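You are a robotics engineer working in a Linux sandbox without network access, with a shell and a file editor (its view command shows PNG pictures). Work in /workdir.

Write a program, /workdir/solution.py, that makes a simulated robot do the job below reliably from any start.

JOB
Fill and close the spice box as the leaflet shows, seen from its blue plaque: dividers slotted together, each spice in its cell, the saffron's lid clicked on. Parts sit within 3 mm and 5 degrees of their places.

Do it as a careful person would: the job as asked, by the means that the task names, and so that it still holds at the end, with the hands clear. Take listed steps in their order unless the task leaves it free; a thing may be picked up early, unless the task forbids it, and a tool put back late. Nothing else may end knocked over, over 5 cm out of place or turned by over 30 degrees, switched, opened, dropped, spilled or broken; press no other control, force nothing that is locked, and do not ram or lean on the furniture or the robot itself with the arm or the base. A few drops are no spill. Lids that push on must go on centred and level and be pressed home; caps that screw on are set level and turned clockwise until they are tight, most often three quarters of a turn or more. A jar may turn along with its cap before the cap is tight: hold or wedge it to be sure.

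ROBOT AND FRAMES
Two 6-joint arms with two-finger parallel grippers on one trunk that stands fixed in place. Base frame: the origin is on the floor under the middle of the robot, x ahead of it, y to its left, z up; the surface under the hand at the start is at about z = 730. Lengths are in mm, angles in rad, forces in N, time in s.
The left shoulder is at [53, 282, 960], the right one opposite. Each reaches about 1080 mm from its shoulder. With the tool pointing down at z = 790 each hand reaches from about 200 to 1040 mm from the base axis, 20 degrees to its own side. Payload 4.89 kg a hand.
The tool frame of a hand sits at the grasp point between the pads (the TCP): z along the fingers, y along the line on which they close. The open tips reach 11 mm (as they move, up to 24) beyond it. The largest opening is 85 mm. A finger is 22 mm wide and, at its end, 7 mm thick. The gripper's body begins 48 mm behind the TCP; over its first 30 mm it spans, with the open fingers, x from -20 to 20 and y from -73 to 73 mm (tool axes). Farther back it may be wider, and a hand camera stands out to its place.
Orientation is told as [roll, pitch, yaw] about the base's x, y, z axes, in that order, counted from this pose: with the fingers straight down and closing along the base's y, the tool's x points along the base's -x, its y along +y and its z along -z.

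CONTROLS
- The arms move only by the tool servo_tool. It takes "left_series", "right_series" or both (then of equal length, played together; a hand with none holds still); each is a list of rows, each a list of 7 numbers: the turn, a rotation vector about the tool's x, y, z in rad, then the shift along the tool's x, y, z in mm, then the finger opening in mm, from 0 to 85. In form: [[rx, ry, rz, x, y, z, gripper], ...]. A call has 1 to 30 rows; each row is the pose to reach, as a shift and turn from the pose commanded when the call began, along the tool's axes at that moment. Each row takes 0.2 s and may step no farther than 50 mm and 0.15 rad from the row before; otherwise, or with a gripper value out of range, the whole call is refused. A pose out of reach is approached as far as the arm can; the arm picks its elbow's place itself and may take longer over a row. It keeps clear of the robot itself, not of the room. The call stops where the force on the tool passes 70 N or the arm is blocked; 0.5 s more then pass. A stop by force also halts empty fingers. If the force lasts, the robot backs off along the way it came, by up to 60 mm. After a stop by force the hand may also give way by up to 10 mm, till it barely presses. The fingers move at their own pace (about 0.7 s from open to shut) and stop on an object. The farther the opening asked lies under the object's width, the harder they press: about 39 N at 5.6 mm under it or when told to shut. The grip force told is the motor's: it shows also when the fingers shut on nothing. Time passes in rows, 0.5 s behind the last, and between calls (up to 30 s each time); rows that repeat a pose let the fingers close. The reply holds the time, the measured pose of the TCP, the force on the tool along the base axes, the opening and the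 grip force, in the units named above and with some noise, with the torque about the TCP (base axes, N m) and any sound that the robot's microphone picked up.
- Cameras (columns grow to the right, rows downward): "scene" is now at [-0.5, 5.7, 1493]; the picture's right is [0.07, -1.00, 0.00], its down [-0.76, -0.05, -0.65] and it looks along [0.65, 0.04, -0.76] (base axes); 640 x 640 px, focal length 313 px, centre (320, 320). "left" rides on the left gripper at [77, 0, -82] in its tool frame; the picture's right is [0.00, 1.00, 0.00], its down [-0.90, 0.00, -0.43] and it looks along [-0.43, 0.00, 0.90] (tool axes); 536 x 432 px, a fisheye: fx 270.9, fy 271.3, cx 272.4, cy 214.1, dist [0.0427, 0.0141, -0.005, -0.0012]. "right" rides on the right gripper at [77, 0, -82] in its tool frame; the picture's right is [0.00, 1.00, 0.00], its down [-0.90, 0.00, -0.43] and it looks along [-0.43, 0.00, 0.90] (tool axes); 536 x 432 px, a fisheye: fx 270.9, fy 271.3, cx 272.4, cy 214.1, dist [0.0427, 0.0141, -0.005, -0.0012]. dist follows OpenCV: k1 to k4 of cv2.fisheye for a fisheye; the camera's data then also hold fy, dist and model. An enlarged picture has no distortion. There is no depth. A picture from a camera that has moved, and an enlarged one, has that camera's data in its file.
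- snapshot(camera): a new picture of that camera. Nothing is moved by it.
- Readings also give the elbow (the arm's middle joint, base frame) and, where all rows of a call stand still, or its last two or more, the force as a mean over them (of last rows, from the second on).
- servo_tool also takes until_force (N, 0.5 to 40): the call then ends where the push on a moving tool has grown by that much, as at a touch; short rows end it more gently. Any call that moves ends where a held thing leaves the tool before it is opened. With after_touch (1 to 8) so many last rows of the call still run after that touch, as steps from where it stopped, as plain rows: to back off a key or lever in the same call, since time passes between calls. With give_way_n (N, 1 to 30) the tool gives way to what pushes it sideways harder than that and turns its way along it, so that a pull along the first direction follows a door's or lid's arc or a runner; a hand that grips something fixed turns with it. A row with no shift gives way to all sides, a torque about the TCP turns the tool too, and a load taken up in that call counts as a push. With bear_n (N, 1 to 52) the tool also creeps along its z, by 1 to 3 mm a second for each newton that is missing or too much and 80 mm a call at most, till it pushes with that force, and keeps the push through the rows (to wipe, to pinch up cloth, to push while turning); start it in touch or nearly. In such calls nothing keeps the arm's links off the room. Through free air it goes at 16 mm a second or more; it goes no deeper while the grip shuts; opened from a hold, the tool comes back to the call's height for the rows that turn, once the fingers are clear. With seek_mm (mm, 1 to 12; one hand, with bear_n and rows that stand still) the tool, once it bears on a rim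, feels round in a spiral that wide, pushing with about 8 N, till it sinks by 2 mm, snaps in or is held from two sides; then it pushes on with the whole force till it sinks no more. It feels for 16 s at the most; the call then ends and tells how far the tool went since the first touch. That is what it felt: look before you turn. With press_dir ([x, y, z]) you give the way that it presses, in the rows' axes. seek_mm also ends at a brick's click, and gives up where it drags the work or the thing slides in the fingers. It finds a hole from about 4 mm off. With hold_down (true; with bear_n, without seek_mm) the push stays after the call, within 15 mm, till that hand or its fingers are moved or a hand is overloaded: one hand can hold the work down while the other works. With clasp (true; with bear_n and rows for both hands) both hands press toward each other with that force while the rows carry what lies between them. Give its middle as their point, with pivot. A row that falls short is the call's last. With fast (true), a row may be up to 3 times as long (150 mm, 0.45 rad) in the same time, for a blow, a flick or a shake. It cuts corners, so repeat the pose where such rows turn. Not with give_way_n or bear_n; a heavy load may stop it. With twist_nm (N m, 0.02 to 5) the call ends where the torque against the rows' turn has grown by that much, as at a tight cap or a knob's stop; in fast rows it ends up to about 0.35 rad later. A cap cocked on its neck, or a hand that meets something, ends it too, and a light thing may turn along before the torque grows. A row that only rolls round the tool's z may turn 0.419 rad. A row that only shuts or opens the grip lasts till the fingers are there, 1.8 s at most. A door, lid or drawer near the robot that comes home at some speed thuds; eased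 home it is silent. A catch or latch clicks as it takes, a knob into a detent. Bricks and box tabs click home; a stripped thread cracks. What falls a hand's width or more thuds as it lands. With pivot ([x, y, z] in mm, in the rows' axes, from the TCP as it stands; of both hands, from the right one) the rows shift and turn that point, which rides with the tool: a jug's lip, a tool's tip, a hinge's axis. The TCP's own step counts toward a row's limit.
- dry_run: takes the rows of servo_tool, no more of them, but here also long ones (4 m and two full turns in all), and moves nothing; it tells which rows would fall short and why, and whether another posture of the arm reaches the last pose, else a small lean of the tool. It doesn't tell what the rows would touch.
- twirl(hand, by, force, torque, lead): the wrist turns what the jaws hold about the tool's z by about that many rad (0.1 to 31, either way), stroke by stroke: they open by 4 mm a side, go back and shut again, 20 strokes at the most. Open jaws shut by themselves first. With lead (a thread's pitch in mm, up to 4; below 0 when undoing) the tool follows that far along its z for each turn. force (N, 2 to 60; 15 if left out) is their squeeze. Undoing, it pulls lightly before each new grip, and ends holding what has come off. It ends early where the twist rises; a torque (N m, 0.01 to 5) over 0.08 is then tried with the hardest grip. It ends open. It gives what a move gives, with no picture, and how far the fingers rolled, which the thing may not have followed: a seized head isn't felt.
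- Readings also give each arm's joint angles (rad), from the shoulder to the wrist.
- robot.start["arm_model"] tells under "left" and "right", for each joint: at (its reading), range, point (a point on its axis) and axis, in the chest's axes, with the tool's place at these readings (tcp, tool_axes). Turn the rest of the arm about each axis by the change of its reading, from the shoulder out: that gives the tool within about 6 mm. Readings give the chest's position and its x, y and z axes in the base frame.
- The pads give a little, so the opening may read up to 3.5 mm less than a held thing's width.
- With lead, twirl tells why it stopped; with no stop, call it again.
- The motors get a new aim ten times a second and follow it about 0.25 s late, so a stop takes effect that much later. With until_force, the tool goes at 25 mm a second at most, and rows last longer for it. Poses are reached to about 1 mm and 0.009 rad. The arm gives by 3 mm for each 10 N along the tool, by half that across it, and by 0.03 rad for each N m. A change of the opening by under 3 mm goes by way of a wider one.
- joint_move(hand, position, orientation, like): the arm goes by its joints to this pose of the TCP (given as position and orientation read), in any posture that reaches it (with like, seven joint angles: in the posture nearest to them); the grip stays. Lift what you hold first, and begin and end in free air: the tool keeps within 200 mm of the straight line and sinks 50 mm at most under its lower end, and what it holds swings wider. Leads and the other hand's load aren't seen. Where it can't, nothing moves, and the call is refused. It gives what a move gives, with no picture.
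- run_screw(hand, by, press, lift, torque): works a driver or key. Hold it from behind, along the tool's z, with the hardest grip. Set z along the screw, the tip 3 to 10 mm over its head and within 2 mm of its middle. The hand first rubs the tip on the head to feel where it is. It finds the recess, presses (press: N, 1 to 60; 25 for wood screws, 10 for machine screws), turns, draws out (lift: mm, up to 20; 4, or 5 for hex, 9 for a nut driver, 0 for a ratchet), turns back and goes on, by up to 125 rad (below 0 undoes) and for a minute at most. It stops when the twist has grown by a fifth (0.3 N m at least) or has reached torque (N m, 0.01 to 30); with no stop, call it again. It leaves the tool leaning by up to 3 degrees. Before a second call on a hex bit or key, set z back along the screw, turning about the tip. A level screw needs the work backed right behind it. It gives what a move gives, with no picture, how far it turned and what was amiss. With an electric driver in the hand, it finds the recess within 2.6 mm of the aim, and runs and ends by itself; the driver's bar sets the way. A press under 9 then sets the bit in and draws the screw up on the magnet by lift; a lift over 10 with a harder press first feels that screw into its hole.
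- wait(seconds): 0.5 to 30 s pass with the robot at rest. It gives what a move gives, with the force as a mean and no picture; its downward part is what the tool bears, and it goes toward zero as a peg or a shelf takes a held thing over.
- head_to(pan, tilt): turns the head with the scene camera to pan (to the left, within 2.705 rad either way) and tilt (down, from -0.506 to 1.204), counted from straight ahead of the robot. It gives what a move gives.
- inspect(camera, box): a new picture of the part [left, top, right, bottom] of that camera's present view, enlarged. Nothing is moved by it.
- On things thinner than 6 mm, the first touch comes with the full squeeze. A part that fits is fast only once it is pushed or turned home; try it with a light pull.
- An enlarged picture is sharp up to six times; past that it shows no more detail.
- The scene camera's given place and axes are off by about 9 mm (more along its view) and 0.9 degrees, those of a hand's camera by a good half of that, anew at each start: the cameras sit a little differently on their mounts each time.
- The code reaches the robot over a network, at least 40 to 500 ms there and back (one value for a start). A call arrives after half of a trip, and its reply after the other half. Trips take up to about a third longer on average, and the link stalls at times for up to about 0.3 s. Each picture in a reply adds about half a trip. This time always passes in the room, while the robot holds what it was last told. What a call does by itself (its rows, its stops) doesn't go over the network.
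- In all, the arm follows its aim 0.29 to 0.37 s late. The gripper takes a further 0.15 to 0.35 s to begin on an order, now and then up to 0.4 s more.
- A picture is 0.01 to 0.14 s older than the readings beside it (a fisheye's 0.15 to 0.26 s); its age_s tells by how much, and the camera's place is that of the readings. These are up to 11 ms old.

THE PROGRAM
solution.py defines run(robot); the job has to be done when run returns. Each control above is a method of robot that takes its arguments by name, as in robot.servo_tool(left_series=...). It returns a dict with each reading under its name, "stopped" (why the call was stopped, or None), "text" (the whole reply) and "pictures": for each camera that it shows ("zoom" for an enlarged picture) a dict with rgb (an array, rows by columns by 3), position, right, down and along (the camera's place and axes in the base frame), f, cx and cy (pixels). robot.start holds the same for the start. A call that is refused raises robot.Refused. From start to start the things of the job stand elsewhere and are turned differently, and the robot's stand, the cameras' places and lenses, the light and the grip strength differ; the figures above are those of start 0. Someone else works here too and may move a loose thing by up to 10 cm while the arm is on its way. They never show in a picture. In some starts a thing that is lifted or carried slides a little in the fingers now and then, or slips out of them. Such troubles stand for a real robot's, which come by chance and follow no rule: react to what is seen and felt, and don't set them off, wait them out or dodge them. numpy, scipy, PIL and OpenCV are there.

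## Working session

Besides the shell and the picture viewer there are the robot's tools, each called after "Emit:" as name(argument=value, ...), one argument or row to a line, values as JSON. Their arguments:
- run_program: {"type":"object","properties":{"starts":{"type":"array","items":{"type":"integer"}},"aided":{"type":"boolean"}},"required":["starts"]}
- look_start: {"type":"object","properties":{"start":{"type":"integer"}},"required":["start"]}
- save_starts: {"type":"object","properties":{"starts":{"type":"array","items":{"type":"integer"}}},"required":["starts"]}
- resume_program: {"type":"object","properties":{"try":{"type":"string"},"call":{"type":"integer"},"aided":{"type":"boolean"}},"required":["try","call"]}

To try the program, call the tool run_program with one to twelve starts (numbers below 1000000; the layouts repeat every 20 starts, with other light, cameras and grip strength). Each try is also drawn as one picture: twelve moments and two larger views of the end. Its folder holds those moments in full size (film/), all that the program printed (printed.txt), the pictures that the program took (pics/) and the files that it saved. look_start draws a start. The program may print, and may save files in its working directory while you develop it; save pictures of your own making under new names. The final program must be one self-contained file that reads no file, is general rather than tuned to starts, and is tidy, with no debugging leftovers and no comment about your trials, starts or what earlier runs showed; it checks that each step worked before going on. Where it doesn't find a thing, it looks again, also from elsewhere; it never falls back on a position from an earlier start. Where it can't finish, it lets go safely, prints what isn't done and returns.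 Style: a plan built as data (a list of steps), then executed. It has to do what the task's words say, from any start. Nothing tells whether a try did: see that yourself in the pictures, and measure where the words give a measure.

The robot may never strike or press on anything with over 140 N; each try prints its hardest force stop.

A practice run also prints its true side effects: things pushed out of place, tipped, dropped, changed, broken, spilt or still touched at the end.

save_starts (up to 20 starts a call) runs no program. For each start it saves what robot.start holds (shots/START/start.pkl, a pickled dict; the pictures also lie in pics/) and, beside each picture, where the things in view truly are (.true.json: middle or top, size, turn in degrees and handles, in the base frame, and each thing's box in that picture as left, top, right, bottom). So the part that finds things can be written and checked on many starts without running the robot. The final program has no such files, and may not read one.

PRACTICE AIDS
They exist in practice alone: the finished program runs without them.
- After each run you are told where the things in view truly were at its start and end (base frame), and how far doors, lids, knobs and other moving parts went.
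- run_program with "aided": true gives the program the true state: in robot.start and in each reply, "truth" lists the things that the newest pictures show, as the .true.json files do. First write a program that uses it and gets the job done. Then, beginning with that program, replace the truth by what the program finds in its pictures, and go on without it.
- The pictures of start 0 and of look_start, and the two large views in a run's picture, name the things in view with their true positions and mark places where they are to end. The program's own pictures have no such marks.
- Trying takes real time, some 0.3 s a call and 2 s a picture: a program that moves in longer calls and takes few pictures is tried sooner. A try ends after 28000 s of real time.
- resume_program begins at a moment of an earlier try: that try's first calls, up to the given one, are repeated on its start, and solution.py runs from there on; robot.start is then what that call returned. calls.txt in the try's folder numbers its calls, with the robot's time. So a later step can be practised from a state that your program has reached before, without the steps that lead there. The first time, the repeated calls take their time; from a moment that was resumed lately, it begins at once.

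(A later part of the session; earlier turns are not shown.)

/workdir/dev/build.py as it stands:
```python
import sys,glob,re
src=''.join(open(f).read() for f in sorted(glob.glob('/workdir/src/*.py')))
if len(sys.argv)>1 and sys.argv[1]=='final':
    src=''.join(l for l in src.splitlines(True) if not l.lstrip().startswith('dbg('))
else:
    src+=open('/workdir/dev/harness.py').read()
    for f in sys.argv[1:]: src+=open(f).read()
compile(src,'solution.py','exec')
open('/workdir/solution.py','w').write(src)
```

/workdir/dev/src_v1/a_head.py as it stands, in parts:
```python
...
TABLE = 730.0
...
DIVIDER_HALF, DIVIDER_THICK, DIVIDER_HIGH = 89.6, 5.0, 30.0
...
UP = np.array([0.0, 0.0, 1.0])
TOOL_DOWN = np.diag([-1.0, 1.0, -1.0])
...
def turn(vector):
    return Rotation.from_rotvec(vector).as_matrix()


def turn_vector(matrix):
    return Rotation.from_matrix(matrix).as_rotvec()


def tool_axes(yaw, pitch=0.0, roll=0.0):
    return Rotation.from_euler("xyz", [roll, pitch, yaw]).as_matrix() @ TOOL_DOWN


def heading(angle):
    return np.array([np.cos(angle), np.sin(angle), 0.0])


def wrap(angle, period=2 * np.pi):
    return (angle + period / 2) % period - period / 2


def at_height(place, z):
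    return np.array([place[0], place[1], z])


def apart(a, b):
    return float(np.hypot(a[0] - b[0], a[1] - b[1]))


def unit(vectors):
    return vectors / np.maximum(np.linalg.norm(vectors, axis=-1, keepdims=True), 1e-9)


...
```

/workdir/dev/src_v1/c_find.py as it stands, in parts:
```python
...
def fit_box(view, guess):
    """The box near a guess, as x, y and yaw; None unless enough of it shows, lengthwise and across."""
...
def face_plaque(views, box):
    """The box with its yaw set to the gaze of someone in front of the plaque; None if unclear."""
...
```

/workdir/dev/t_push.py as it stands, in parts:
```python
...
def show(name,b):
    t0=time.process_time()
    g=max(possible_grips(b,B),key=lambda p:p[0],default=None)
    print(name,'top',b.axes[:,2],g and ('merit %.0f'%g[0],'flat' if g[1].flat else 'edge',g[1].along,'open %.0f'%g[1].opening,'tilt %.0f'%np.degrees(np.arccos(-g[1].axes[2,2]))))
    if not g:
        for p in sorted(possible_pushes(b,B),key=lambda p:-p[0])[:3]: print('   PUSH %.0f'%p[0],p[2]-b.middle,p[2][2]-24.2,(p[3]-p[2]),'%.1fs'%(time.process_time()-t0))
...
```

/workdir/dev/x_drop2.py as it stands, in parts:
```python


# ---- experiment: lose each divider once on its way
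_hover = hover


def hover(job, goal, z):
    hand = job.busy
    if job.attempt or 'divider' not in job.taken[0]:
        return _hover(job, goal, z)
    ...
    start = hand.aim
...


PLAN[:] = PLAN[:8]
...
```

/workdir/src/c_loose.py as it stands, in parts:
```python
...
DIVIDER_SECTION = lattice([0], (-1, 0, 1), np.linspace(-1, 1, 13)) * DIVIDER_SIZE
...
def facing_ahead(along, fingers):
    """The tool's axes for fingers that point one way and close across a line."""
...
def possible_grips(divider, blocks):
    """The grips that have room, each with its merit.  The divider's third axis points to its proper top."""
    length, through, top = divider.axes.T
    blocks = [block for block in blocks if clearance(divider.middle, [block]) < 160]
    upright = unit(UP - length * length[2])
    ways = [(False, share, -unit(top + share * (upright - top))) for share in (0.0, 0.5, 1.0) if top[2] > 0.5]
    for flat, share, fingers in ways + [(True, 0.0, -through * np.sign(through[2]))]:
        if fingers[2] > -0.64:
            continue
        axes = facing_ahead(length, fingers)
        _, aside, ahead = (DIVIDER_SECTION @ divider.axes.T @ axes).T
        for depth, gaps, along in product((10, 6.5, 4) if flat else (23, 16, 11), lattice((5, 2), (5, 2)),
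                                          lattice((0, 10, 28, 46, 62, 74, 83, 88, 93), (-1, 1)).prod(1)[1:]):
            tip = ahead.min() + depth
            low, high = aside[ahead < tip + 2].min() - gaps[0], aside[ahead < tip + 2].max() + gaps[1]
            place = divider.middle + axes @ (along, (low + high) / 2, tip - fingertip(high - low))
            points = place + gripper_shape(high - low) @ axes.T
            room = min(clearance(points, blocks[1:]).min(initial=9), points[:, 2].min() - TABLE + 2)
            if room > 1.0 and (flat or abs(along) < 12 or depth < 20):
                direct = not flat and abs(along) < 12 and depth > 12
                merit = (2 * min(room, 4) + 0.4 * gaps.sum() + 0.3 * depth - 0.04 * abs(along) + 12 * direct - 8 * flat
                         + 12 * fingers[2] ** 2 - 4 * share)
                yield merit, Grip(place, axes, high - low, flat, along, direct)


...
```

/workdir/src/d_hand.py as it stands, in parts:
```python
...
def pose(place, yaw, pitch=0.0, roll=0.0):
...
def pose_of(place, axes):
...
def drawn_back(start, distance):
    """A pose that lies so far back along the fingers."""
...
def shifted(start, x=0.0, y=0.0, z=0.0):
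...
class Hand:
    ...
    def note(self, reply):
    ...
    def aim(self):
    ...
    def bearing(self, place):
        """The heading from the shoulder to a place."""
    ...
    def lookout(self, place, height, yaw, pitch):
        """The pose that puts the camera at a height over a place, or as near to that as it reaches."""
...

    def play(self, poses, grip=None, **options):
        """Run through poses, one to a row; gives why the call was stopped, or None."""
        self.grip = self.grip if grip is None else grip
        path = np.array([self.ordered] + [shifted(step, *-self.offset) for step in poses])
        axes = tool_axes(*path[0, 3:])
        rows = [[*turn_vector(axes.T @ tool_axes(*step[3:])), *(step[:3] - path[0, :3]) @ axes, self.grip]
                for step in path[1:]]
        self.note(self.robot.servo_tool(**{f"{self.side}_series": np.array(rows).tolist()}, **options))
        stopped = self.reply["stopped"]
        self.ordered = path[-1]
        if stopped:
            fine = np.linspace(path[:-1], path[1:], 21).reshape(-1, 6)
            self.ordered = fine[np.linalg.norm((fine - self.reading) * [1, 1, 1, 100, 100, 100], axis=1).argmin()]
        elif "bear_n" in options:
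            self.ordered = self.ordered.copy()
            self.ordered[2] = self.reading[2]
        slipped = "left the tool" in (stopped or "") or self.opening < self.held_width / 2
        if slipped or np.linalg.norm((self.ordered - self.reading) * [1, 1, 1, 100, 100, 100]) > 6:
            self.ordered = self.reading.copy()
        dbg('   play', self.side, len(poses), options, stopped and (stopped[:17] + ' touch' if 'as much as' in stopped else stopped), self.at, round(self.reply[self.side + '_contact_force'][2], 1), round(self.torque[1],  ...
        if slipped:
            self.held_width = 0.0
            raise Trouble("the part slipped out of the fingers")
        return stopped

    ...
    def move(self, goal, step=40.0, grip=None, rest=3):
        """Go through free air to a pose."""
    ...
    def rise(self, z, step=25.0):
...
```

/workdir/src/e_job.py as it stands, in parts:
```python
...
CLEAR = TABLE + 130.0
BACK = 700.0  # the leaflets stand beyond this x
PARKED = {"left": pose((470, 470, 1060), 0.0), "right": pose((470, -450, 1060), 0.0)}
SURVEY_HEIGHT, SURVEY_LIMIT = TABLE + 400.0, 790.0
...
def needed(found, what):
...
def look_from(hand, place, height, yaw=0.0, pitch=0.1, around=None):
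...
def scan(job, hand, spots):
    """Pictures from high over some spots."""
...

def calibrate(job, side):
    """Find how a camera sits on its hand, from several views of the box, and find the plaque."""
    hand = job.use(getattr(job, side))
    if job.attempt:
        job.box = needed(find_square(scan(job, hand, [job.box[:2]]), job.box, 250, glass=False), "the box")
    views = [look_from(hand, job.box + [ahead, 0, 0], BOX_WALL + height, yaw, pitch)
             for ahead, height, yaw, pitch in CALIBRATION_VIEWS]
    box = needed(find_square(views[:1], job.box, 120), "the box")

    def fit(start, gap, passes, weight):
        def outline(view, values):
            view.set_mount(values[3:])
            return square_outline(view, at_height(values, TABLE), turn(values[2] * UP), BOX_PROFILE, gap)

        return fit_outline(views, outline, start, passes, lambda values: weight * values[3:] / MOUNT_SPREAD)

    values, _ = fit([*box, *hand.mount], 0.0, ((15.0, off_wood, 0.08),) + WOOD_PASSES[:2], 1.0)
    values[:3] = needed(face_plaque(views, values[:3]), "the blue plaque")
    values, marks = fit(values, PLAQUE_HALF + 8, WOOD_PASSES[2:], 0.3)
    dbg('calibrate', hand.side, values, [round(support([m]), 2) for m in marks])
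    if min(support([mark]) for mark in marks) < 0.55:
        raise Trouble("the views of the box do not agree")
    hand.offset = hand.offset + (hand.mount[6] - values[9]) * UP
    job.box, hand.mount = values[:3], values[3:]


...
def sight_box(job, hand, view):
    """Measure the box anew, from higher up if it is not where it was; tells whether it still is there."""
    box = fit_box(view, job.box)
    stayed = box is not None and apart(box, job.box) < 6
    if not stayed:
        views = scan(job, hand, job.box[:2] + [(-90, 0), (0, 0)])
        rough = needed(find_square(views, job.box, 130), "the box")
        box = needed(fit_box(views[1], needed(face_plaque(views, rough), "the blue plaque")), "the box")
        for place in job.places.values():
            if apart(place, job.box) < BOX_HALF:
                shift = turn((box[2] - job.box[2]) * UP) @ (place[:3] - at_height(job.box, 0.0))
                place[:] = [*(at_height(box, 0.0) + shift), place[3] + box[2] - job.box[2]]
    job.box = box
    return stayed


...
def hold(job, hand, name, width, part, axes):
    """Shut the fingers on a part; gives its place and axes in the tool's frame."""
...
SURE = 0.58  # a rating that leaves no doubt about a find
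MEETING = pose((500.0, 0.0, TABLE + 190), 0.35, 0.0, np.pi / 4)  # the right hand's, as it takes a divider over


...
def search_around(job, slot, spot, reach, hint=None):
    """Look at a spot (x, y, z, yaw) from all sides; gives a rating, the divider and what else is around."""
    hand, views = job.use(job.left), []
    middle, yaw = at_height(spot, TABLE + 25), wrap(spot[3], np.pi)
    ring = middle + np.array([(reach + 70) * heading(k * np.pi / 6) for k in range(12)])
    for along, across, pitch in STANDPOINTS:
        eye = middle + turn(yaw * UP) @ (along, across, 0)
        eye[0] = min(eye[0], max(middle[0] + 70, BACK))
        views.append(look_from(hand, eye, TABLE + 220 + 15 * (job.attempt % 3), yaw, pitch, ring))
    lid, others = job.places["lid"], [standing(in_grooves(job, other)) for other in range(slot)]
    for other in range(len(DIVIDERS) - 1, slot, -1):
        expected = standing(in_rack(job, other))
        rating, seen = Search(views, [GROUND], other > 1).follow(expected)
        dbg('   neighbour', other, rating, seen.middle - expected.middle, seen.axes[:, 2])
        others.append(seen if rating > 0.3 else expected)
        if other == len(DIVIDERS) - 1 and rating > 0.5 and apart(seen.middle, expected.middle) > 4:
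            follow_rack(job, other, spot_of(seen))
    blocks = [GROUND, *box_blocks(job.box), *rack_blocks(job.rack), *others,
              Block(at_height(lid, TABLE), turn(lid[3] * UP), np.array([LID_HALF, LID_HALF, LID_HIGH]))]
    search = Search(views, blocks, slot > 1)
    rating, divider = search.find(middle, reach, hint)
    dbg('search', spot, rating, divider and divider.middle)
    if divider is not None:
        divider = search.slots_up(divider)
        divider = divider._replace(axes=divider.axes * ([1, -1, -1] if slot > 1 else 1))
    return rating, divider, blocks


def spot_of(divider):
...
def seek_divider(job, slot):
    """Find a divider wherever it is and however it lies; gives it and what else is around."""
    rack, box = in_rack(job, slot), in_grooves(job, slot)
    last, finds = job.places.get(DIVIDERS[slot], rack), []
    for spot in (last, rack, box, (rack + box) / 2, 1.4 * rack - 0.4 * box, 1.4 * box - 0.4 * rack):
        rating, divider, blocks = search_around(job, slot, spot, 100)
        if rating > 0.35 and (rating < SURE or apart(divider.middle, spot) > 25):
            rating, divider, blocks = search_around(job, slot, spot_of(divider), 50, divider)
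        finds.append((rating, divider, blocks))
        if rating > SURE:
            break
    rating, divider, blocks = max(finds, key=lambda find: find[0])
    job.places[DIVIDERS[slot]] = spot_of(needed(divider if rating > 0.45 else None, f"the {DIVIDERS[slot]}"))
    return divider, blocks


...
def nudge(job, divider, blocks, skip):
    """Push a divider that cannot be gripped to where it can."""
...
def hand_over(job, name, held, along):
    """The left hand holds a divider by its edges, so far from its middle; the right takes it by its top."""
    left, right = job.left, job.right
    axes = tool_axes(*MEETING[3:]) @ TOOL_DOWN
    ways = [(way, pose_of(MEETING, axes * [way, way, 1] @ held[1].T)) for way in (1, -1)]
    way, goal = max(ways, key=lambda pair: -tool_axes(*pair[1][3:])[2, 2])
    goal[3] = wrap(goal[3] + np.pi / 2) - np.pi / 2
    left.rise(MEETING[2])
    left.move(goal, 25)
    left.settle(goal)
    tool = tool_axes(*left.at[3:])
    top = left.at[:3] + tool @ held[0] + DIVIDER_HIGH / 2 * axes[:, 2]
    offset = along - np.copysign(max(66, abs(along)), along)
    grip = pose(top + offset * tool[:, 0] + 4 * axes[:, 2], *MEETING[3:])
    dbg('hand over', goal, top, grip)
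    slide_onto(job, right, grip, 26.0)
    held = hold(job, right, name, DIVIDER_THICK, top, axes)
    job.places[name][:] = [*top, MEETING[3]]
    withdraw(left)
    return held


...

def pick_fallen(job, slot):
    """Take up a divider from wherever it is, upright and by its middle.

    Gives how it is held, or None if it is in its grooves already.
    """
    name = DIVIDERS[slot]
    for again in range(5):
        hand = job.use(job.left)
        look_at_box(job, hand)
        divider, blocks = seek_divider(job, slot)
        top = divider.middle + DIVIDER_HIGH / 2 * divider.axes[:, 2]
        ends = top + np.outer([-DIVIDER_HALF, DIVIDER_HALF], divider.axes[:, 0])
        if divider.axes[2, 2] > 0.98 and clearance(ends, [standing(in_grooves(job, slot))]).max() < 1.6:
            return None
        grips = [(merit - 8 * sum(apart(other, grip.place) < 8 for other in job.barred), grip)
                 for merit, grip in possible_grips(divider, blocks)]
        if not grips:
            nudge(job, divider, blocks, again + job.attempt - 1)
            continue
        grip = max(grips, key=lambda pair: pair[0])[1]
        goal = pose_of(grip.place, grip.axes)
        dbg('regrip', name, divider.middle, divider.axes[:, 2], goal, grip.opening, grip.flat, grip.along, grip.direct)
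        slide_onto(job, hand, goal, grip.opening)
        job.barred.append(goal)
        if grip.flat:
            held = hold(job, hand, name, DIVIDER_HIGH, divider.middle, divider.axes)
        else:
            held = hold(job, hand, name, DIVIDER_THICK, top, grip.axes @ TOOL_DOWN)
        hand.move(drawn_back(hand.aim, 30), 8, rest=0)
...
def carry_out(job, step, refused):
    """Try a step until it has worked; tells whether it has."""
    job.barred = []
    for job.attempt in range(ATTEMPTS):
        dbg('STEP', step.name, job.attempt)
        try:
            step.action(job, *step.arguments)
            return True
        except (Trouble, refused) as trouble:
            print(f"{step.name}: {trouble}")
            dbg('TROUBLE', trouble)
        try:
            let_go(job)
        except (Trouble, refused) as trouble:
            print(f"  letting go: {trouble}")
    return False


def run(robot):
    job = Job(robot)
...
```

```bash
cd /workdir && cp -r src dev/src_v2 && python3 - <<'E'
import re
def sub(path, old, new):
    s=open(path).read()
    assert s.count(old)==1, (path, old, s.count(old))
    open(path,'w').write(s.replace(old,new))
H='src/d_hand.py'; J='src/e_job.py'; L='src/c_loose.py'
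sub(H,'''    def play(self, poses, grip=None, **options):
        """Run through poses, one to a row; gives why the call was stopped, or None."""
        self.grip = self.grip if grip is None else grip
        path = np.array([self.ordered] + [shifted(step, *-self.offset) for step in poses])
        axes = tool_axes(*path[0, 3:])
        rows = [[*turn_vector(axes.T @ tool_axes(*step[3:])), *(step[:3] - path[0, :3]) @ axes, self.grip]
                for step in path[1:]]
        self.note(self.robot.servo_tool(**{f"{self.side}_series": np.array(rows).tolist()}, **options))
''','''    def series(self, poses):
        """The argument of a call that leads through some poses."""
        start = self.aim
        axes = tool_axes(*start[3:])
        rows = [[*turn_vector(axes.T @ tool_axes(*step[3:])), *(step[:3] - start[:3]) @ axes, self.grip]
                for step in poses]
        return {f"{self.side}_series": np.array(rows).tolist()}

    def reaches(self, first, *others):
        """Whether the arm could go through some poses, from where it is."""
        return "short" not in self.robot.dry_run(**self.series([*np.linspace(self.aim, first, 5)[1:], *others]))["text"]

    def play(self, poses, grip=None, **options):
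        """Run through poses, one to a row; gives why the call was stopped, or None."""
        self.grip = self.grip if grip is None else grip
        path = np.array([self.ordered] + [shifted(step, *-self.offset) for step in poses])
        self.note(self.robot.servo_tool(**self.series(poses), **options))
''')
sub(H,'''            return False
        self.play([goal] * 2)
        return True
''','''            return False
        self.move(goal, 5, rest=1)
        return True
''')

# flat grips
sub(L,'''    upright = unit(UP - length * length[2])
    ways = [(False, share, -unit(top + share * (upright - top))) for share in (0.0, 0.5, 1.0) if top[2] > 0.5]
    for flat, share, fingers in ways + [(True, 0.0, -through * np.sign(through[2]))]:
        if fingers[2] > -0.64:
            continue
        axes = facing_ahead(length, fingers)
        _, aside, ahead = (DIVIDER_SECTION @ divider.axes.T @ axes).T
''','''    upright = unit(UP - length * length[2])
    for (flat, normal), share in product(((False, top), (True, through * np.sign(through[2]))), (0.0, 0.5, 1.0)):
        fingers = -unit(normal + share * (upright - normal))
        if fingers[2] > -0.64 or -fingers @ normal < (0.96 if flat else 0.5) or normal[2] < 0.5:
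            continue
        axes = facing_ahead(length, fingers)
        _, aside, ahead = (DIVIDER_SECTION @ divider.axes.T @ axes).T
        first = ahead.reshape(3, -1)[:, [0, -1]].min(0).max() if flat else ahead.min()
''')
sub(L,'''            tip = ahead.min() + depth
''','''            tip = first + depth
''')
sub(L,'''                merit = (2 * min(room, 4) + 0.4 * gaps.sum() + 0.3 * depth - 0.04 * abs(along) + 12 * direct - 8 * flat
                         + 12 * fingers[2] ** 2 - 4 * share)
''','''                merit = (2 * min(room, 4) + 0.4 * gaps.sum() + 0.3 * depth - 0.04 * abs(along) + 12 * direct
                         + 12 * fingers[2] ** 2 + (share - 9 if flat else -4 * share))
''')

# plaque
sub(J,'''def calibrate(job, side):''','''def find_plaque(job, hand, views, box):
    """The box with its yaw told from the plaque, which is sought from more sides if it does not show."""
    for shift in ((0, -230), (0, 230), (-180, 0), (230, 0)):
        if face_plaque(views, box) is None:
            views = views + scan(job, hand, [np.clip(box[:2] + shift, (350, -230), (SURVEY_LIMIT, 260))])
    return needed(face_plaque(views, box), "the blue plaque")


def calibrate(job, side):''')
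sub(J,'''    values[:3] = needed(face_plaque(views, values[:3]), "the blue plaque")
''','''    values[:3] = find_plaque(job, hand, views, values[:3])
''')
sub(J,'''        box = needed(fit_box(views[1], needed(face_plaque(views, rough), "the blue plaque")), "the box")
''','''        box = needed(fit_box(views[1], find_plaque(job, hand, views, rough)), "the box")
''')

# search standpoints
sub(J,'''        eye = middle + turn(yaw * UP) @ (along, across, 0)
        eye[0] = min(eye[0], max(middle[0] + 70, BACK))
        views.append(look_from(hand, eye, TABLE + 220 + 15 * (job.attempt % 3), yaw, pitch, ring))
''','''        eye = middle + turn(yaw * UP) @ (along, across, 0)
        eye[0] = min(eye[0], max(middle[0] + 70, BACK))
        while eye[0] < NEAR and not hand.reaches(hand.lookout(eye, height, yaw, pitch)):
            eye[0] += 40
        views.append(look_from(hand, eye, height, yaw, pitch, ring))
''')
sub(J,'''    middle, yaw = at_height(spot, TABLE + 25), wrap(spot[3], np.pi)
''','''    middle, yaw, height = at_height(spot, TABLE + 25), wrap(spot[3], np.pi), TABLE + 220 + 15 * (job.attempt % 3)
''')
sub(J,'''BACK = 700.0  # the leaflets stand beyond this x
''','''NEAR = 450.0  # short of this x the robot's body may be in the arm's way
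BACK = 700.0  # the leaflets stand beyond this x
''')
sub(J,'''    for spot in (last, rack, box, (rack + box) / 2, 1.4 * rack - 0.4 * box, 1.4 * box - 0.4 * rack):
        rating, divider, blocks = search_around(job, slot, spot, 100)
        if rating > 0.35 and (rating < SURE or apart(divider.middle, spot) > 25):
            rating, divider, blocks = search_around(job, slot, spot_of(divider), 50, divider)
''','''    around = [last + [*150 * heading(k * np.pi / 2), 0] for k in range(4)]
    for spot in (last, rack, box, *around):
        rating, divider, blocks = search_around(job, slot, spot, 100)
        if rating > 0.35 and (rating < SURE or apart(divider.middle, spot) > 25):
            first_rating, first = rating, divider
            rating, divider, blocks = search_around(job, slot, spot_of(first), 50, first)
            if apart(divider.middle, first.middle) < 3:
                rating = max(rating, first_rating)
''')

# hand-over
sub(J,'''MEETING = pose((500.0, 0.0, TABLE + 190), 0.35, 0.0, np.pi / 4)  # the right hand's, as it takes a divider over
''','''MEETING = np.array([(490, 0, TABLE + 125), (560, 220, TABLE + 125)])  # the corners of the room for a hand-over
''')
sub(J,'''    axes = tool_axes(*MEETING[3:]) @ TOOL_DOWN
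    ways = [(way, pose_of(MEETING, axes * [way, way, 1] @ held[1].T)) for way in (1, -1)]
    way, goal = max(ways, key=lambda pair: -tool_axes(*pair[1][3:])[2, 2])
    goal[3] = wrap(goal[3] + np.pi / 2) - np.pi / 2
    left.rise(MEETING[2])
    left.move(goal, 25)
''','''    place = np.clip(left.aim[:3], *MEETING)
    yaw = left.bearing(place) + 0.9
    axes = tool_axes(yaw, 0.0, np.pi / 4) @ TOOL_DOWN
    goals = [pose_of(place, axes * [way, way, 1] @ held[1].T) for way in (1, -1)]
    goal = min(goals, key=lambda goal: tool_axes(*goal[3:])[2, 2])
    goal[3] = yaw + wrap(goal[3] - yaw + np.pi / 2) - np.pi / 2
    left.rise(place[2])
    left.move(goal, 25)
''')
sub(J,'''    grip = pose(top + offset * tool[:, 0] + 4 * axes[:, 2], *MEETING[3:])
''','''    grip = pose(top + offset * tool[:, 0] + 4 * axes[:, 2], yaw, 0.0, np.pi / 4)
    job.places[name][:] = [*top, yaw]
    job.taken = name, job.taken[1]
''')
sub(J,'''    job.places[name][:] = [*top, MEETING[3]]
''','')

# grips in reach
sub(J,'''def pick_fallen(job, slot):''','''def best_grip(job, divider, blocks):
    """The best grip that is in reach, or None; those that have failed before count for less."""
    def merit(pair):
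        return pair[0] - 8 * sum(apart(other, pair[1].place) < 8 for other in job.barred)

    beyond = []
    for _, grip in sorted(possible_grips(divider, blocks), key=merit, reverse=True):
        goal = pose_of(grip.place, grip.axes)
        if not any((np.abs(goal - other) < [25, 25, 25, 0.1, 0.1, 0.1]).all() for other in beyond):
            if job.left.reaches(drawn_back(goal, 110), goal):
                return grip
            beyond.append(goal)
    return None


def pick_fallen(job, slot):''')
sub(J,'''        grips = [(merit - 8 * sum(apart(other, grip.place) < 8 for other in job.barred), grip)
                 for merit, grip in possible_grips(divider, blocks)]
        if not grips:
            nudge(job, divider, blocks, again + job.attempt - 1)
            continue
        grip = max(grips, key=lambda pair: pair[0])[1]
''','''        grip = best_grip(job, divider, blocks)
        if grip is None:
            nudge(job, divider, blocks, again + job.attempt - 1)
            continue
''')
E
grep -n "job.taken\|job.places\[name\]" src/e_job.py
```

```text
137:                job.places[name] = np.append(top, 0.0)
154:        last = job.places[name][:2]
236:    job.busy, job.taken = hand, (name, hand.aim)
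301:    job.places[job.taken[0]] = np.array([*top, yaw])
302:    job.taken = None
315:    hand, taken, job.taken = job.busy, job.taken, None
470:    job.places[name][:] = [*top, yaw]
471:    job.taken = name, job.taken[1]
569:    place, options = job.places[name][:3], []
593:    disc, top = DISCS[name], job.places[name][:3]
610:        guess = (seek_disc(job, name) if again or name not in job.places else job.places[name])[:3]
623:    job.places[name][:3] = measure_disc(hand, top, name)
651:    job.places[name][:3] = measure_disc(hand, cell_top(job, name), name)
652:    dbg('CHECK cup', job.places[name][:3] - cell_top(job, name))
694:            job.places[name][:3] = needed(top, "the cap")
```

```bash
cd /workdir && python3 - <<'E'
def sub(path, old, new):
    s=open(path).read()
    assert s.count(old)==1, (path, old, s.count(old))
    open(path,'w').write(s.replace(old,new))
J='src/e_job.py'
sub(J,'''    job.places[name][:] = [*top, yaw]
    job.taken = name, job.taken[1]
''','')
sub(J,'''    held = hold(job, right, name, DIVIDER_THICK, top, axes)
''','''    held = hold(job, right, name, DIVIDER_THICK, top, axes)
    job.places[name][:] = [*top, yaw]
''')
sub(J,'(490, 0, TABLE + 125), (560, 220, TABLE + 125)','(490, 0, TABLE + 135), (540, 220, TABLE + 135)')
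E
sed -n 452,478p src/e_job.py; python3 dev/build.py
```

```text
def hand_over(job, name, held, along):
    """The left hand holds a divider by its edges, so far from its middle; the right takes it by its top."""
    left, right = job.left, job.right
    place = np.clip(left.aim[:3], *MEETING)
    yaw = left.bearing(place) + 0.9
    axes = tool_axes(yaw, 0.0, np.pi / 4) @ TOOL_DOWN
    goals = [pose_of(place, axes * [way, way, 1] @ held[1].T) for way in (1, -1)]
    goal = min(goals, key=lambda goal: tool_axes(*goal[3:])[2, 2])
    goal[3] = yaw + wrap(goal[3] - yaw + np.pi / 2) - np.pi / 2
    left.rise(place[2])
    left.move(goal, 25)
    left.settle(goal)
    tool = tool_axes(*left.at[3:])
    top = left.at[:3] + tool @ held[0] + DIVIDER_HIGH / 2 * axes[:, 2]
    offset = along - np.copysign(max(66, abs(along)), along)
    grip = pose(top + offset * tool[:, 0] + 4 * axes[:, 2], yaw, 0.0, np.pi / 4)
    dbg('hand over', goal, top, grip)
    slide_onto(job, right, grip, 26.0)
    held = hold(job, right, name, DIVIDER_THICK, top, axes)
    job.places[name][:] = [*top, yaw]
    withdraw(left)
    return held


def stand_up(job, held):
```

```bash
cd /workdir && python3 dev/build.py dev/x_drop2.py
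```

```text
(no output)
```

Emit:
run_program(
  starts=[23,25,26,40,28,34],
  aided=true,
)

```text
start 23: the program ran to its end; ended at 1092 s after 397 calls; force stops 0; side effects: none; picture: runs/021_start23/film.png
truly, at the start (base frame, mm): spice box middle [574.0, -26.0, 748.0], turned -92.0 degrees; dark divider middle [442.0, 245.0, 750.0], turned -111.0 degrees; dark divider middle [470.0, 234.0, 750.0], turned -111.0 degrees; pale divider middle [498.0, 223.0, 750.0], turned -111.0 degrees; pale divider middle [526.0, 212.0, 750.0], turned -111.0 degrees; turmeric cup middle [407.0, -352.0, 753.0], turned 80.0 degrees; chilli cup middle [409.0, -140.0, 753.0], turned -13.0 degrees; cumin cup middle [689.0, -278.0, 753.0], turned 0.0 degrees; cardamom cup middle [405.0, -43.0, 753.0], turned 132.0 degrees; saffron cup middle [507.0, -397.0, 753.0], turned -72.0 degrees; salt cup middle [590.0, -216.0, 753.0], turned 71.0 degrees; nigella cup middle [511.0, -309.0, 753.0], turned -97.0 degrees; rose petal cup middle [706.0, -170.0, 753.0], turned -177.0 degrees; sumac cup middle [322.0, -149.0, 753.0], turned 160.0 degrees; spice box lid middle [728.0, 217.0, 761.0], turned -169.0 degrees; saffron cup lid middle [725.0, 30.0, 736.0], turned 80.0 degrees
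truly, at the end (base frame, mm): spice box middle [573.0, -30.0, 748.0], turned -92.0 degrees; dark divider middle [603.0, -31.0, 752.0], turned -92.0 degrees; dark divider middle [544.0, -29.0, 752.0], turned 88.0 degrees; pale divider middle [575.0, -1.0, 752.0], turned -1.0 degrees; pale divider middle [573.0, -60.0, 752.0], turned 178.0 degrees; turmeric cup middle [407.0, -352.0, 753.0], turned 80.0 degrees; chilli cup middle [409.0, -140.0, 753.0], turned -13.0 degrees; cumin cup middle [689.0, -278.0, 753.0], turned 0.0 degrees; cardamom cup middle [405.0, -43.0, 753.0], turned 132.0 degrees; saffron cup middle [507.0, -397.0, 753.0], turned -72.0 degrees; salt cup middle [590.0, -216.0, 753.0], turned 71.0 degrees; nigella cup middle [511.0, -309.0, 753.0], turned -97.0 degrees; rose petal cup middle [706.0, -170.0, 753.0], turned -177.0 degrees; sumac cup middle [322.0, -149.0, 753.0], turned 160.0 degrees; spice box lid middle [728.0, 217.0, 761.0], turned -169.0 degrees; saffron cup lid middle [725.0, 30.0, 736.0], turned 80.0 degrees
fit the far dark divider: lost
fit the near dark divider: lost
fit the left pale divider: lost
fit the right pale divider: the right pale divider is not to be seen
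The box is filled and closed.

start 25: the program ran to its end; ended at 1612 s after 554 calls; force stops 0; side effects: none; picture: runs/021_start25/film.png
truly, at the start (base frame, mm): spice box middle [590.0, 115.0, 748.0], turned -94.0 degrees; dark divider middle [591.0, 365.0, 750.0], turned -75.0 degrees; dark divider middle [620.0, 373.0, 750.0], turned -75.0 degrees; pale divider middle [649.0, 380.0, 750.0], turned -75.0 degrees; pale divider middle [678.0, 388.0, 750.0], turned -75.0 degrees; turmeric cup middle [495.0, -160.0, 753.0], turned 11.0 degrees; chilli cup middle [764.0, -149.0, 753.0], turned -95.0 degrees; cumin cup middle [780.0, 54.0, 753.0], turned 134.0 degrees; cardamom cup middle [571.0, -146.0, 753.0], turned -180.0 degrees; saffron cup middle [974.0, -238.0, 753.0], turned 82.0 degrees; salt cup middle [516.0, -70.0, 753.0], turned 88.0 degrees; nigella cup middle [659.0, -251.0, 753.0], turned -129.0 degrees; rose petal cup middle [760.0, -60.0, 753.0], turned -82.0 degrees; sumac cup middle [836.0, -211.0, 753.0], turned 169.0 degrees; spice box lid middle [946.0, 397.0, 761.0], turned 160.0 degrees; saffron cup lid middle [754.0, 145.0, 736.0], turned -87.0 degrees
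truly, at the end (base frame, mm): spice box middle [589.0, 114.0, 748.0], turned -93.0 degrees; dark divider middle [619.0, 113.0, 752.0], turned 87.0 degrees; dark divider middle [560.0, 116.0, 752.0], turned 86.0 degrees; pale divider middle [591.0, 143.0, 752.0], turned -3.0 degrees; pale divider middle [588.0, 85.0, 752.0], turned 177.0 degrees; turmeric cup middle [495.0, -160.0, 753.0], turned 11.0 degrees; chilli cup middle [764.0, -149.0, 753.0], turned -95.0 degrees; cumin cup middle [780.0, 54.0, 753.0], turned 134.0 degrees; cardamom cup middle [571.0, -146.0, 753.0], turned -180.0 degrees; saffron cup middle [974.0, -238.0, 753.0], turned 82.0 degrees; salt cup middle [516.0, -70.0, 753.0], turned 88.0 degrees; nigella cup middle [659.0, -251.0, 753.0], turned -129.0 degrees; rose petal cup middle [760.0, -60.0, 753.0], turned -82.0 degrees; sumac cup middle [836.0, -211.0, 753.0], turned 169.0 degrees; spice box lid middle [946.0, 397.0, 761.0], turned 160.0 degrees; saffron cup lid middle [754.0, 145.0, 736.0], turned -87.0 degrees
fit the far dark divider: lost
fit the near dark divider: lost
fit the left pale divider: lost
fit the right pale divider: lost
fit the right pale divider: the fingers shut to 0 mm, not 5 mm
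The box is filled and closed.

start 26: the program ran to its end; ended at 1134 s after 461 calls; force stops 0; side effects: none; picture: runs/021_start26/film.png
truly, at the start (base frame, mm): spice box middle [431.0, 189.0, 748.0], turned 3.0 degrees; dark divider middle [457.0, 423.0, 750.0], turned -73.0 degrees; dark divider middle [485.0, 432.0, 750.0], turned -73.0 degrees; pale divider middle [514.0, 441.0, 750.0], turned -73.0 degrees; pale divider middle [543.0, 449.0, 750.0], turned -73.0 degrees; turmeric cup middle [545.0, 15.0, 753.0], turned 145.0 degrees; chilli cup middle [446.0, 13.0, 753.0], turned 93.0 degrees; cumin cup middle [735.0, -137.0, 753.0], turned 9.0 degrees; cardamom cup middle [711.0, 250.0, 753.0], turned -5.0 degrees; saffron cup middle [784.0, -227.0, 753.0], turned 41.0 degrees; salt cup middle [635.0, 47.0, 753.0], turned 55.0 degrees; nigella cup middle [637.0, 154.0, 753.0], turned -71.0 degrees; rose petal cup middle [724.0, 124.0, 753.0], turned -9.0 degrees; sumac cup middle [491.0, -172.0, 753.0], turned -42.0 degrees; spice box lid middle [822.0, 437.0, 761.0], turned -130.0 degrees; saffron cup lid middle [740.0, 35.0, 736.0], turned 149.0 degrees
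truly, at the end (base frame, mm): spice box middle [431.0, 188.0, 748.0], turned 4.0 degrees; dark divider middle [429.0, 218.0, 752.0], turned 4.0 degrees; dark divider middle [433.0, 159.0, 752.0], turned 4.0 degrees; pale divider middle [401.0, 187.0, 752.0], turned -86.0 degrees; pale divider middle [461.0, 191.0, 752.0], turned -86.0 degrees; turmeric cup middle [545.0, 15.0, 753.0], turned 145.0 degrees; chilli cup middle [446.0, 13.0, 753.0], turned 93.0 degrees; cumin cup middle [735.0, -137.0, 753.0], turned 9.0 degrees; cardamom cup middle [711.0, 250.0, 753.0], turned -5.0 degrees; saffron cup middle [784.0, -227.0, 753.0], turned 41.0 degrees; salt cup middle [635.0, 47.0, 753.0], turned 55.0 degrees; nigella cup middle [637.0, 154.0, 753.0], turned -71.0 degrees; rose petal cup middle [724.0, 124.0, 753.0], turned -9.0 degrees; sumac cup middle [491.0, -172.0, 753.0], turned -42.0 degrees; spice box lid middle [822.0, 437.0, 761.0], turned -130.0 degrees; saffron cup lid middle [740.0, 35.0, 736.0], turned 149.0 degrees
fit the far dark divider: lost
fit the near dark divider: lost
fit the left pale divider: lost
fit the right pale divider: lost
The box is filled and closed.

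start 40: the program ran to its end; ended at 1382 s after 558 calls; force stops 0; side effects: none; picture: runs/021_start40/film.png
truly, at the start (base frame, mm): spice box middle [619.0, 70.0, 748.0], turned -90.0 degrees; dark divider middle [423.0, 343.0, 750.0], turned -129.0 degrees; dark divider middle [447.0, 324.0, 750.0], turned -129.0 degrees; pale divider middle [470.0, 305.0, 750.0], turned -129.0 degrees; pale divider middle [494.0, 287.0, 750.0], turned -129.0 degrees; turmeric cup middle [597.0, -240.0, 753.0], turned 123.0 degrees; chilli cup middle [593.0, -316.0, 753.0], turned 83.0 degrees; cumin cup middle [446.0, -164.0, 753.0], turned 38.0 degrees; cardamom cup middle [544.0, -104.0, 753.0], turned -25.0 degrees; saffron cup middle [498.0, -242.0, 753.0], turned -6.0 degrees; salt cup middle [725.0, -104.0, 753.0], turned 179.0 degrees; nigella cup middle [445.0, 116.0, 753.0], turned 5.0 degrees; rose petal cup middle [766.0, 175.0, 753.0], turned -20.0 degrees; sumac cup middle [672.0, -174.0, 753.0], turned -5.0 degrees; spice box lid middle [810.0, 358.0, 761.0], turned -87.0 degrees; saffron cup lid middle [718.0, -289.0, 736.0], turned 111.0 degrees
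truly, at the end (base frame, mm): spice box middle [617.0, 70.0, 748.0], turned -90.0 degrees; dark divider middle [648.0, 69.0, 752.0], turned 90.0 degrees; dark divider middle [588.0, 69.0, 752.0], turned 90.0 degrees; pale divider middle [618.0, 99.0, 752.0], turned -180.0 degrees; pale divider middle [618.0, 40.0, 752.0], turned 0.0 degrees; turmeric cup middle [597.0, -240.0, 753.0], turned 123.0 degrees; chilli cup middle [593.0, -316.0, 753.0], turned 83.0 degrees; cumin cup middle [446.0, -164.0, 753.0], turned 38.0 degrees; cardamom cup middle [544.0, -104.0, 753.0], turned -25.0 degrees; saffron cup middle [498.0, -242.0, 753.0], turned -6.0 degrees; salt cup middle [725.0, -104.0, 753.0], turned 179.0 degrees; nigella cup middle [445.0, 116.0, 753.0], turned 5.0 degrees; rose petal cup middle [766.0, 175.0, 753.0], turned -20.0 degrees; sumac cup middle [672.0, -174.0, 753.0], turned -5.0 degrees; spice box lid middle [810.0, 358.0, 761.0], turned -87.0 degrees; saffron cup lid middle [718.0, -289.0, 736.0], turned 111.0 degrees
fit the far dark divider: lost
fit the near dark divider: lost
fit the left pale divider: lost
fit the left pale divider: the fingers shut to 16 mm, not 5 mm
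fit the left pale divider: the part slipped out of the fingers
fit the right pale divider: lost
fit the right pale divider: the hand met something on its way down
fit the right pale divider: the part slipped out of the fingers
The box is filled and closed.

start 28: the program ran to its end; ended at 356 s after 143 calls; force stops 0; side effects: none; picture: runs/021_start28/film.png
truly, at the start (base frame, mm): spice box middle [719.0, 120.0, 748.0], turned -90.0 degrees; dark divider middle [494.0, 386.0, 750.0], turned -127.0 degrees; dark divider middle [518.0, 368.0, 750.0], turned -127.0 degrees; pale divider middle [542.0, 350.0, 750.0], turned -127.0 degrees; pale divider middle [566.0, 332.0, 750.0], turned -127.0 degrees; turmeric cup middle [768.0, -185.0, 753.0], turned 133.0 degrees; chilli cup middle [529.0, 88.0, 753.0], turned -80.0 degrees; cumin cup middle [429.0, -169.0, 753.0], turned -31.0 degrees; cardamom cup middle [861.0, 135.0, 753.0], turned 174.0 degrees; saffron cup middle [876.0, -243.0, 753.0], turned -116.0 degrees; salt cup middle [674.0, -179.0, 753.0], turned -121.0 degrees; nigella cup middle [456.0, -58.0, 753.0], turned 0.0 degrees; rose petal cup middle [601.0, -58.0, 753.0], turned 119.0 degrees; sumac cup middle [844.0, -79.0, 753.0], turned 131.0 degrees; spice box lid middle [870.0, 363.0, 761.0], turned -80.0 degrees; saffron cup lid middle [871.0, 30.0, 736.0], turned 93.0 degrees
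truly, at the end (base frame, mm): spice box middle [719.0, 120.0, 748.0], turned -90.0 degrees; dark divider middle [415.0, 110.0, 732.0], turned -8.0 degrees; dark divider middle [518.0, 368.0, 750.0], turned -127.0 degrees; pale divider middle [541.0, 350.0, 750.0], turned -127.0 degrees; pale divider middle [565.0, 332.0, 750.0], turned -127.0 degrees; turmeric cup middle [768.0, -185.0, 753.0], turned 133.0 degrees; chilli cup middle [529.0, 88.0, 753.0], turned -80.0 degrees; cumin cup middle [429.0, -169.0, 753.0], turned -31.0 degrees; cardamom cup middle [861.0, 135.0, 753.0], turned 174.0 degrees; saffron cup middle [876.0, -243.0, 753.0], turned -116.0 degrees; salt cup middle [674.0, -179.0, 753.0], turned -121.0 degrees; nigella cup middle [456.0, -58.0, 753.0], turned 0.0 degrees; rose petal cup middle [601.0, -58.0, 753.0], turned 119.0 degrees; sumac cup middle [844.0, -79.0, 753.0], turned 131.0 degrees; spice box lid middle [870.0, 363.0, 761.0], turned -80.0 degrees; saffron cup lid middle [871.0, 30.0, 736.0], turned 93.0 degrees
fit the far dark divider: lost
fit the far dark divider: the left hand did not get to its place (None)
  letting go: the left hand did not get to its place (None)
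CRASH ValueError('zero-size array to reduction operation minimum which has no identity')

start 34: the program ran to its end; ended at 1249 s after 414 calls; force stops 0; side effects: none; picture: runs/021_start34/film.png
truly, at the start (base frame, mm): spice box middle [657.0, -8.0, 748.0], turned -87.0 degrees; dark divider middle [604.0, 207.0, 750.0], turned -86.0 degrees; dark divider middle [634.0, 209.0, 750.0], turned -86.0 degrees; pale divider middle [664.0, 211.0, 750.0], turned -86.0 degrees; pale divider middle [694.0, 213.0, 750.0], turned -86.0 degrees; turmeric cup middle [695.0, -432.0, 753.0], turned -44.0 degrees; chilli cup middle [544.0, -381.0, 753.0], turned 1.0 degrees; cumin cup middle [752.0, -259.0, 753.0], turned -18.0 degrees; cardamom cup middle [503.0, -122.0, 753.0], turned 99.0 degrees; saffron cup middle [795.0, -370.0, 753.0], turned -168.0 degrees; salt cup middle [469.0, 3.0, 753.0], turned -3.0 degrees; nigella cup middle [487.0, -211.0, 753.0], turned -147.0 degrees; rose petal cup middle [677.0, -175.0, 753.0], turned 141.0 degrees; sumac cup middle [631.0, -340.0, 753.0], turned -69.0 degrees; spice box lid middle [840.0, 226.0, 761.0], turned -98.0 degrees; saffron cup lid middle [812.0, -43.0, 736.0], turned 7.0 degrees
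truly, at the end (base frame, mm): spice box middle [656.0, -9.0, 748.0], turned -88.0 degrees; dark divider middle [686.0, -7.0, 752.0], turned -87.0 degrees; dark divider middle [627.0, -10.0, 752.0], turned -88.0 degrees; pale divider middle [655.0, 20.0, 752.0], turned 2.0 degrees; pale divider middle [657.0, -38.0, 752.0], turned 2.0 degrees; turmeric cup middle [695.0, -432.0, 753.0], turned -44.0 degrees; chilli cup middle [544.0, -381.0, 753.0], turned 1.0 degrees; cumin cup middle [752.0, -259.0, 753.0], turned -18.0 degrees; cardamom cup middle [503.0, -122.0, 753.0], turned 99.0 degrees; saffron cup middle [795.0, -370.0, 753.0], turned -168.0 degrees; salt cup middle [469.0, 3.0, 753.0], turned -3.0 degrees; nigella cup middle [487.0, -211.0, 753.0], turned -147.0 degrees; rose petal cup middle [677.0, -175.0, 753.0], turned 141.0 degrees; sumac cup middle [631.0, -340.0, 753.0], turned -69.0 degrees; spice box lid middle [840.0, 226.0, 761.0], turned -98.0 degrees; saffron cup lid middle [812.0, -43.0, 736.0], turned 7.0 degrees
fit the far dark divider: lost
fit the near dark divider: lost
fit the left pale divider: lost
fit the right pale divider: lost
The box is filled and closed.
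```

```bash
cd /workdir && grep -n -A40 "DROP" runs/021_start28/dbg.txt | cut -c1-220 | grep -v fallen | head -30; tail -60 runs/021_start28/dbg.txt | grep -v fallen | cut -c1-220
```

```text
49:#53 DROP far dark divider 0.01
50-#53 TROUBLE lost
51-#54    play left 5 {} None [560.83 307.13 834.53 0.183 -0.0070 -0.0020] 0.50 -0.02 22.70 
52-#55    play left 3 {} None [559.73 307.13 865.73 0.182 -0.0070 -0.0020] 0.30 -0.03 22.70 
53-#56    play left 1 {} None [559.83 308.23 881.73 0.183 -0.0090 -0.0040] -0.10 -0.01 22.70 
54-#56 STEP fit the far dark divider 1
55-#57    play left 13 {} None [786.03 122.43 919.13 -0.0020 0.150 -0.0030] 0.10 0.02 85.50 
56-#58    square [720.64 120.81 0.0025] 0.98 56
57-#59    play left 11 {} None [606.80 264.34 885.35 0.673 0.0040 -0.0050] 0.00 -0.00 85.50 
58-#61    play left 8 {} None [612.54 354.15 869.29 0.672 0.203 -0.0070] -0.30 0.01 85.50 
59-#64    play left 8 {} None [499.22 346.43 883.82 0.673 0.0070 0.0000] 0.10 0.00 85.50 
60-#66    play left 8 {} None [532.51 456.05 869.69 0.672 0.206 -0.0040] -0.40 -0.00 85.50 
61-#69    play left 8 {} None [443.44 468.56 883.80 0.674 0.0030 -0.0020] -0.10 -0.01 85.50 
62-#70    neighbour 3 0.58 [0.137 -0.160 0.0201] [-0.0264 0.0178 0.999]
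63-#70    neighbour 2 0.52 [-0.0676 0.0263 0.118] [-0.0247 0.0168 1.000]
64-#70    neighbour 1 0.52 [0.252 -0.558 0.124] [0.126 -0.0969 0.987]
73-#70 search [517.26 360.08 765.59 0.676] 0.81 [486.26 378.14 748.00]
74-#70    slots [0.309 0.0016]
75-#71    play left 11 {} None [589.09 300.19 883.29 0.864 0.0030 -0.0040] 0.20 -0.01 85.50 
76-#73    play left 8 {} None [582.06 391.12 868.82 0.866 0.206 0.0000] 0.20 -0.00 85.50 
77-#76    play left 8 {} None [471.21 362.67 883.43 0.864 0.0040 -0.0030] 0.80 0.01 85.50 
78-#79    play left 8 {} None [482.48 476.23 870.37 0.862 0.206 0.0010] 0.30 -0.01 85.50 
79-#82    play left 8 {} None [394.44 470.10 882.26 0.867 0.0050 -0.0040] -0.30 -0.03 85.50 
80-#83    neighbour 3 0.64 [-0.313 -0.229 0.940] [-0.0266 0.0212 0.999]
81-#83    neighbour 2 0.68 [-0.506 0.112 1.220] [-0.0122 0.0090 1.000]
82-#83    neighbour 1 0.52 [0.503 -0.518 0.509] [0.131 -0.0916 0.987]
#128 search [416.27 160.80 868.89 0.465] 0.79 [416.34 111.75 733.84]
#128    slots [0.0050 0.246]
#130    play left 13 {} None [406.88 -18.32 898.30 -0.136 0.0030 -0.0020] -0.40 0.00 85.30 
#133    play left 8 {} None [476.11 37.57 884.38 -0.136 0.204 0.0030] -0.40 -0.00 85.30 
#136    play left 8 {} None [393.80 113.59 899.00 -0.136 0.0070 -0.0020] -0.40 -0.03 85.30 
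#139    play left 8 {} None [494.90 168.62 884.03 -0.138 0.201 0.0020] -0.50 0.00 85.30 
#142    play left 8 {} None [440.97 239.61 894.63 -0.138 0.0070 -0.0020] 0.40 0.01 85.30 
#143    neighbour 3 0.30 [-0.494 2.216 -0.0970] [-0.0077 0.0099 1.000]
#143    neighbour 2 0.32 [-1.268 2.455 -0.223] [0.0062 -0.0019 1.000]
#143    neighbour 1 0.05 [-0.385 -1.306 -0.0122] [0.152 -0.121 0.981]
#143 search [416.34 111.75 733.84 -0.135] 0.80 [416.38 111.98 733.51]
#143    slots [0.0028 0.380]
CRASH Traceback (most recent call last):
  File "solution.py", line 1932, in run
    _run(_Rec(robot))
    ~~~~^^^^^^^^^^^^^
  File "solution.py", line 1862, in run
    while steps and carry_out(job, steps[0], robot.Refused):
                    ~~~~~~~~~^^^^^^^^^^^^^^^^^^^^^^^^^^^^^^
  File "solution.py", line 1847, in carry_out
    step.action(job, *step.arguments)
    ~~~~~~~~~~~^^^^^^^^^^^^^^^^^^^^^^
  File "solution.py", line 1625, in fit_divider
                                                                           ~~~~~~~~~~~^^^^^^^^^^^
    grip = best_grip(job, divider, blocks)
  File "solution.py", line 1578, in best_grip
    for _, grip in sorted(possible_grips(divider, blocks), key=merit, reverse=True):
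                   ~~~~~~^^^^^^^^^^^^^^^^^^^^^^^^^^^^^^^^^^^^^^^^^^^^^^^^^^^^^^^^^^
  File "solution.py", line 825, in possible_grips
    room = min(clearance(points, blocks[1:]).min(initial=9), points[:, 2].min() - TABLE + 2)
               ~~~~~~~~~^^^^^^^^^^^^^^^^^^^^
  File "solution.py", line 569, in clearance
    return np.min(gaps, 0)
           ~~~~~~^^^^^^^^^
    return _wrapreduction(a, np.minimum, 'min', axis, None, out,
                          keepdims=keepdims, initial=initial, where=where)
    return ufunc.reduce(obj, axis, dtype, out, **passkwargs)
           ~~~~~~~~~~~~^^^^^^^^^^^^^^^^^^^^^^^^^^^^^^^^^^^^^
ValueError: zero-size array to reduction operation minimum which has no identity

CPU 119
```

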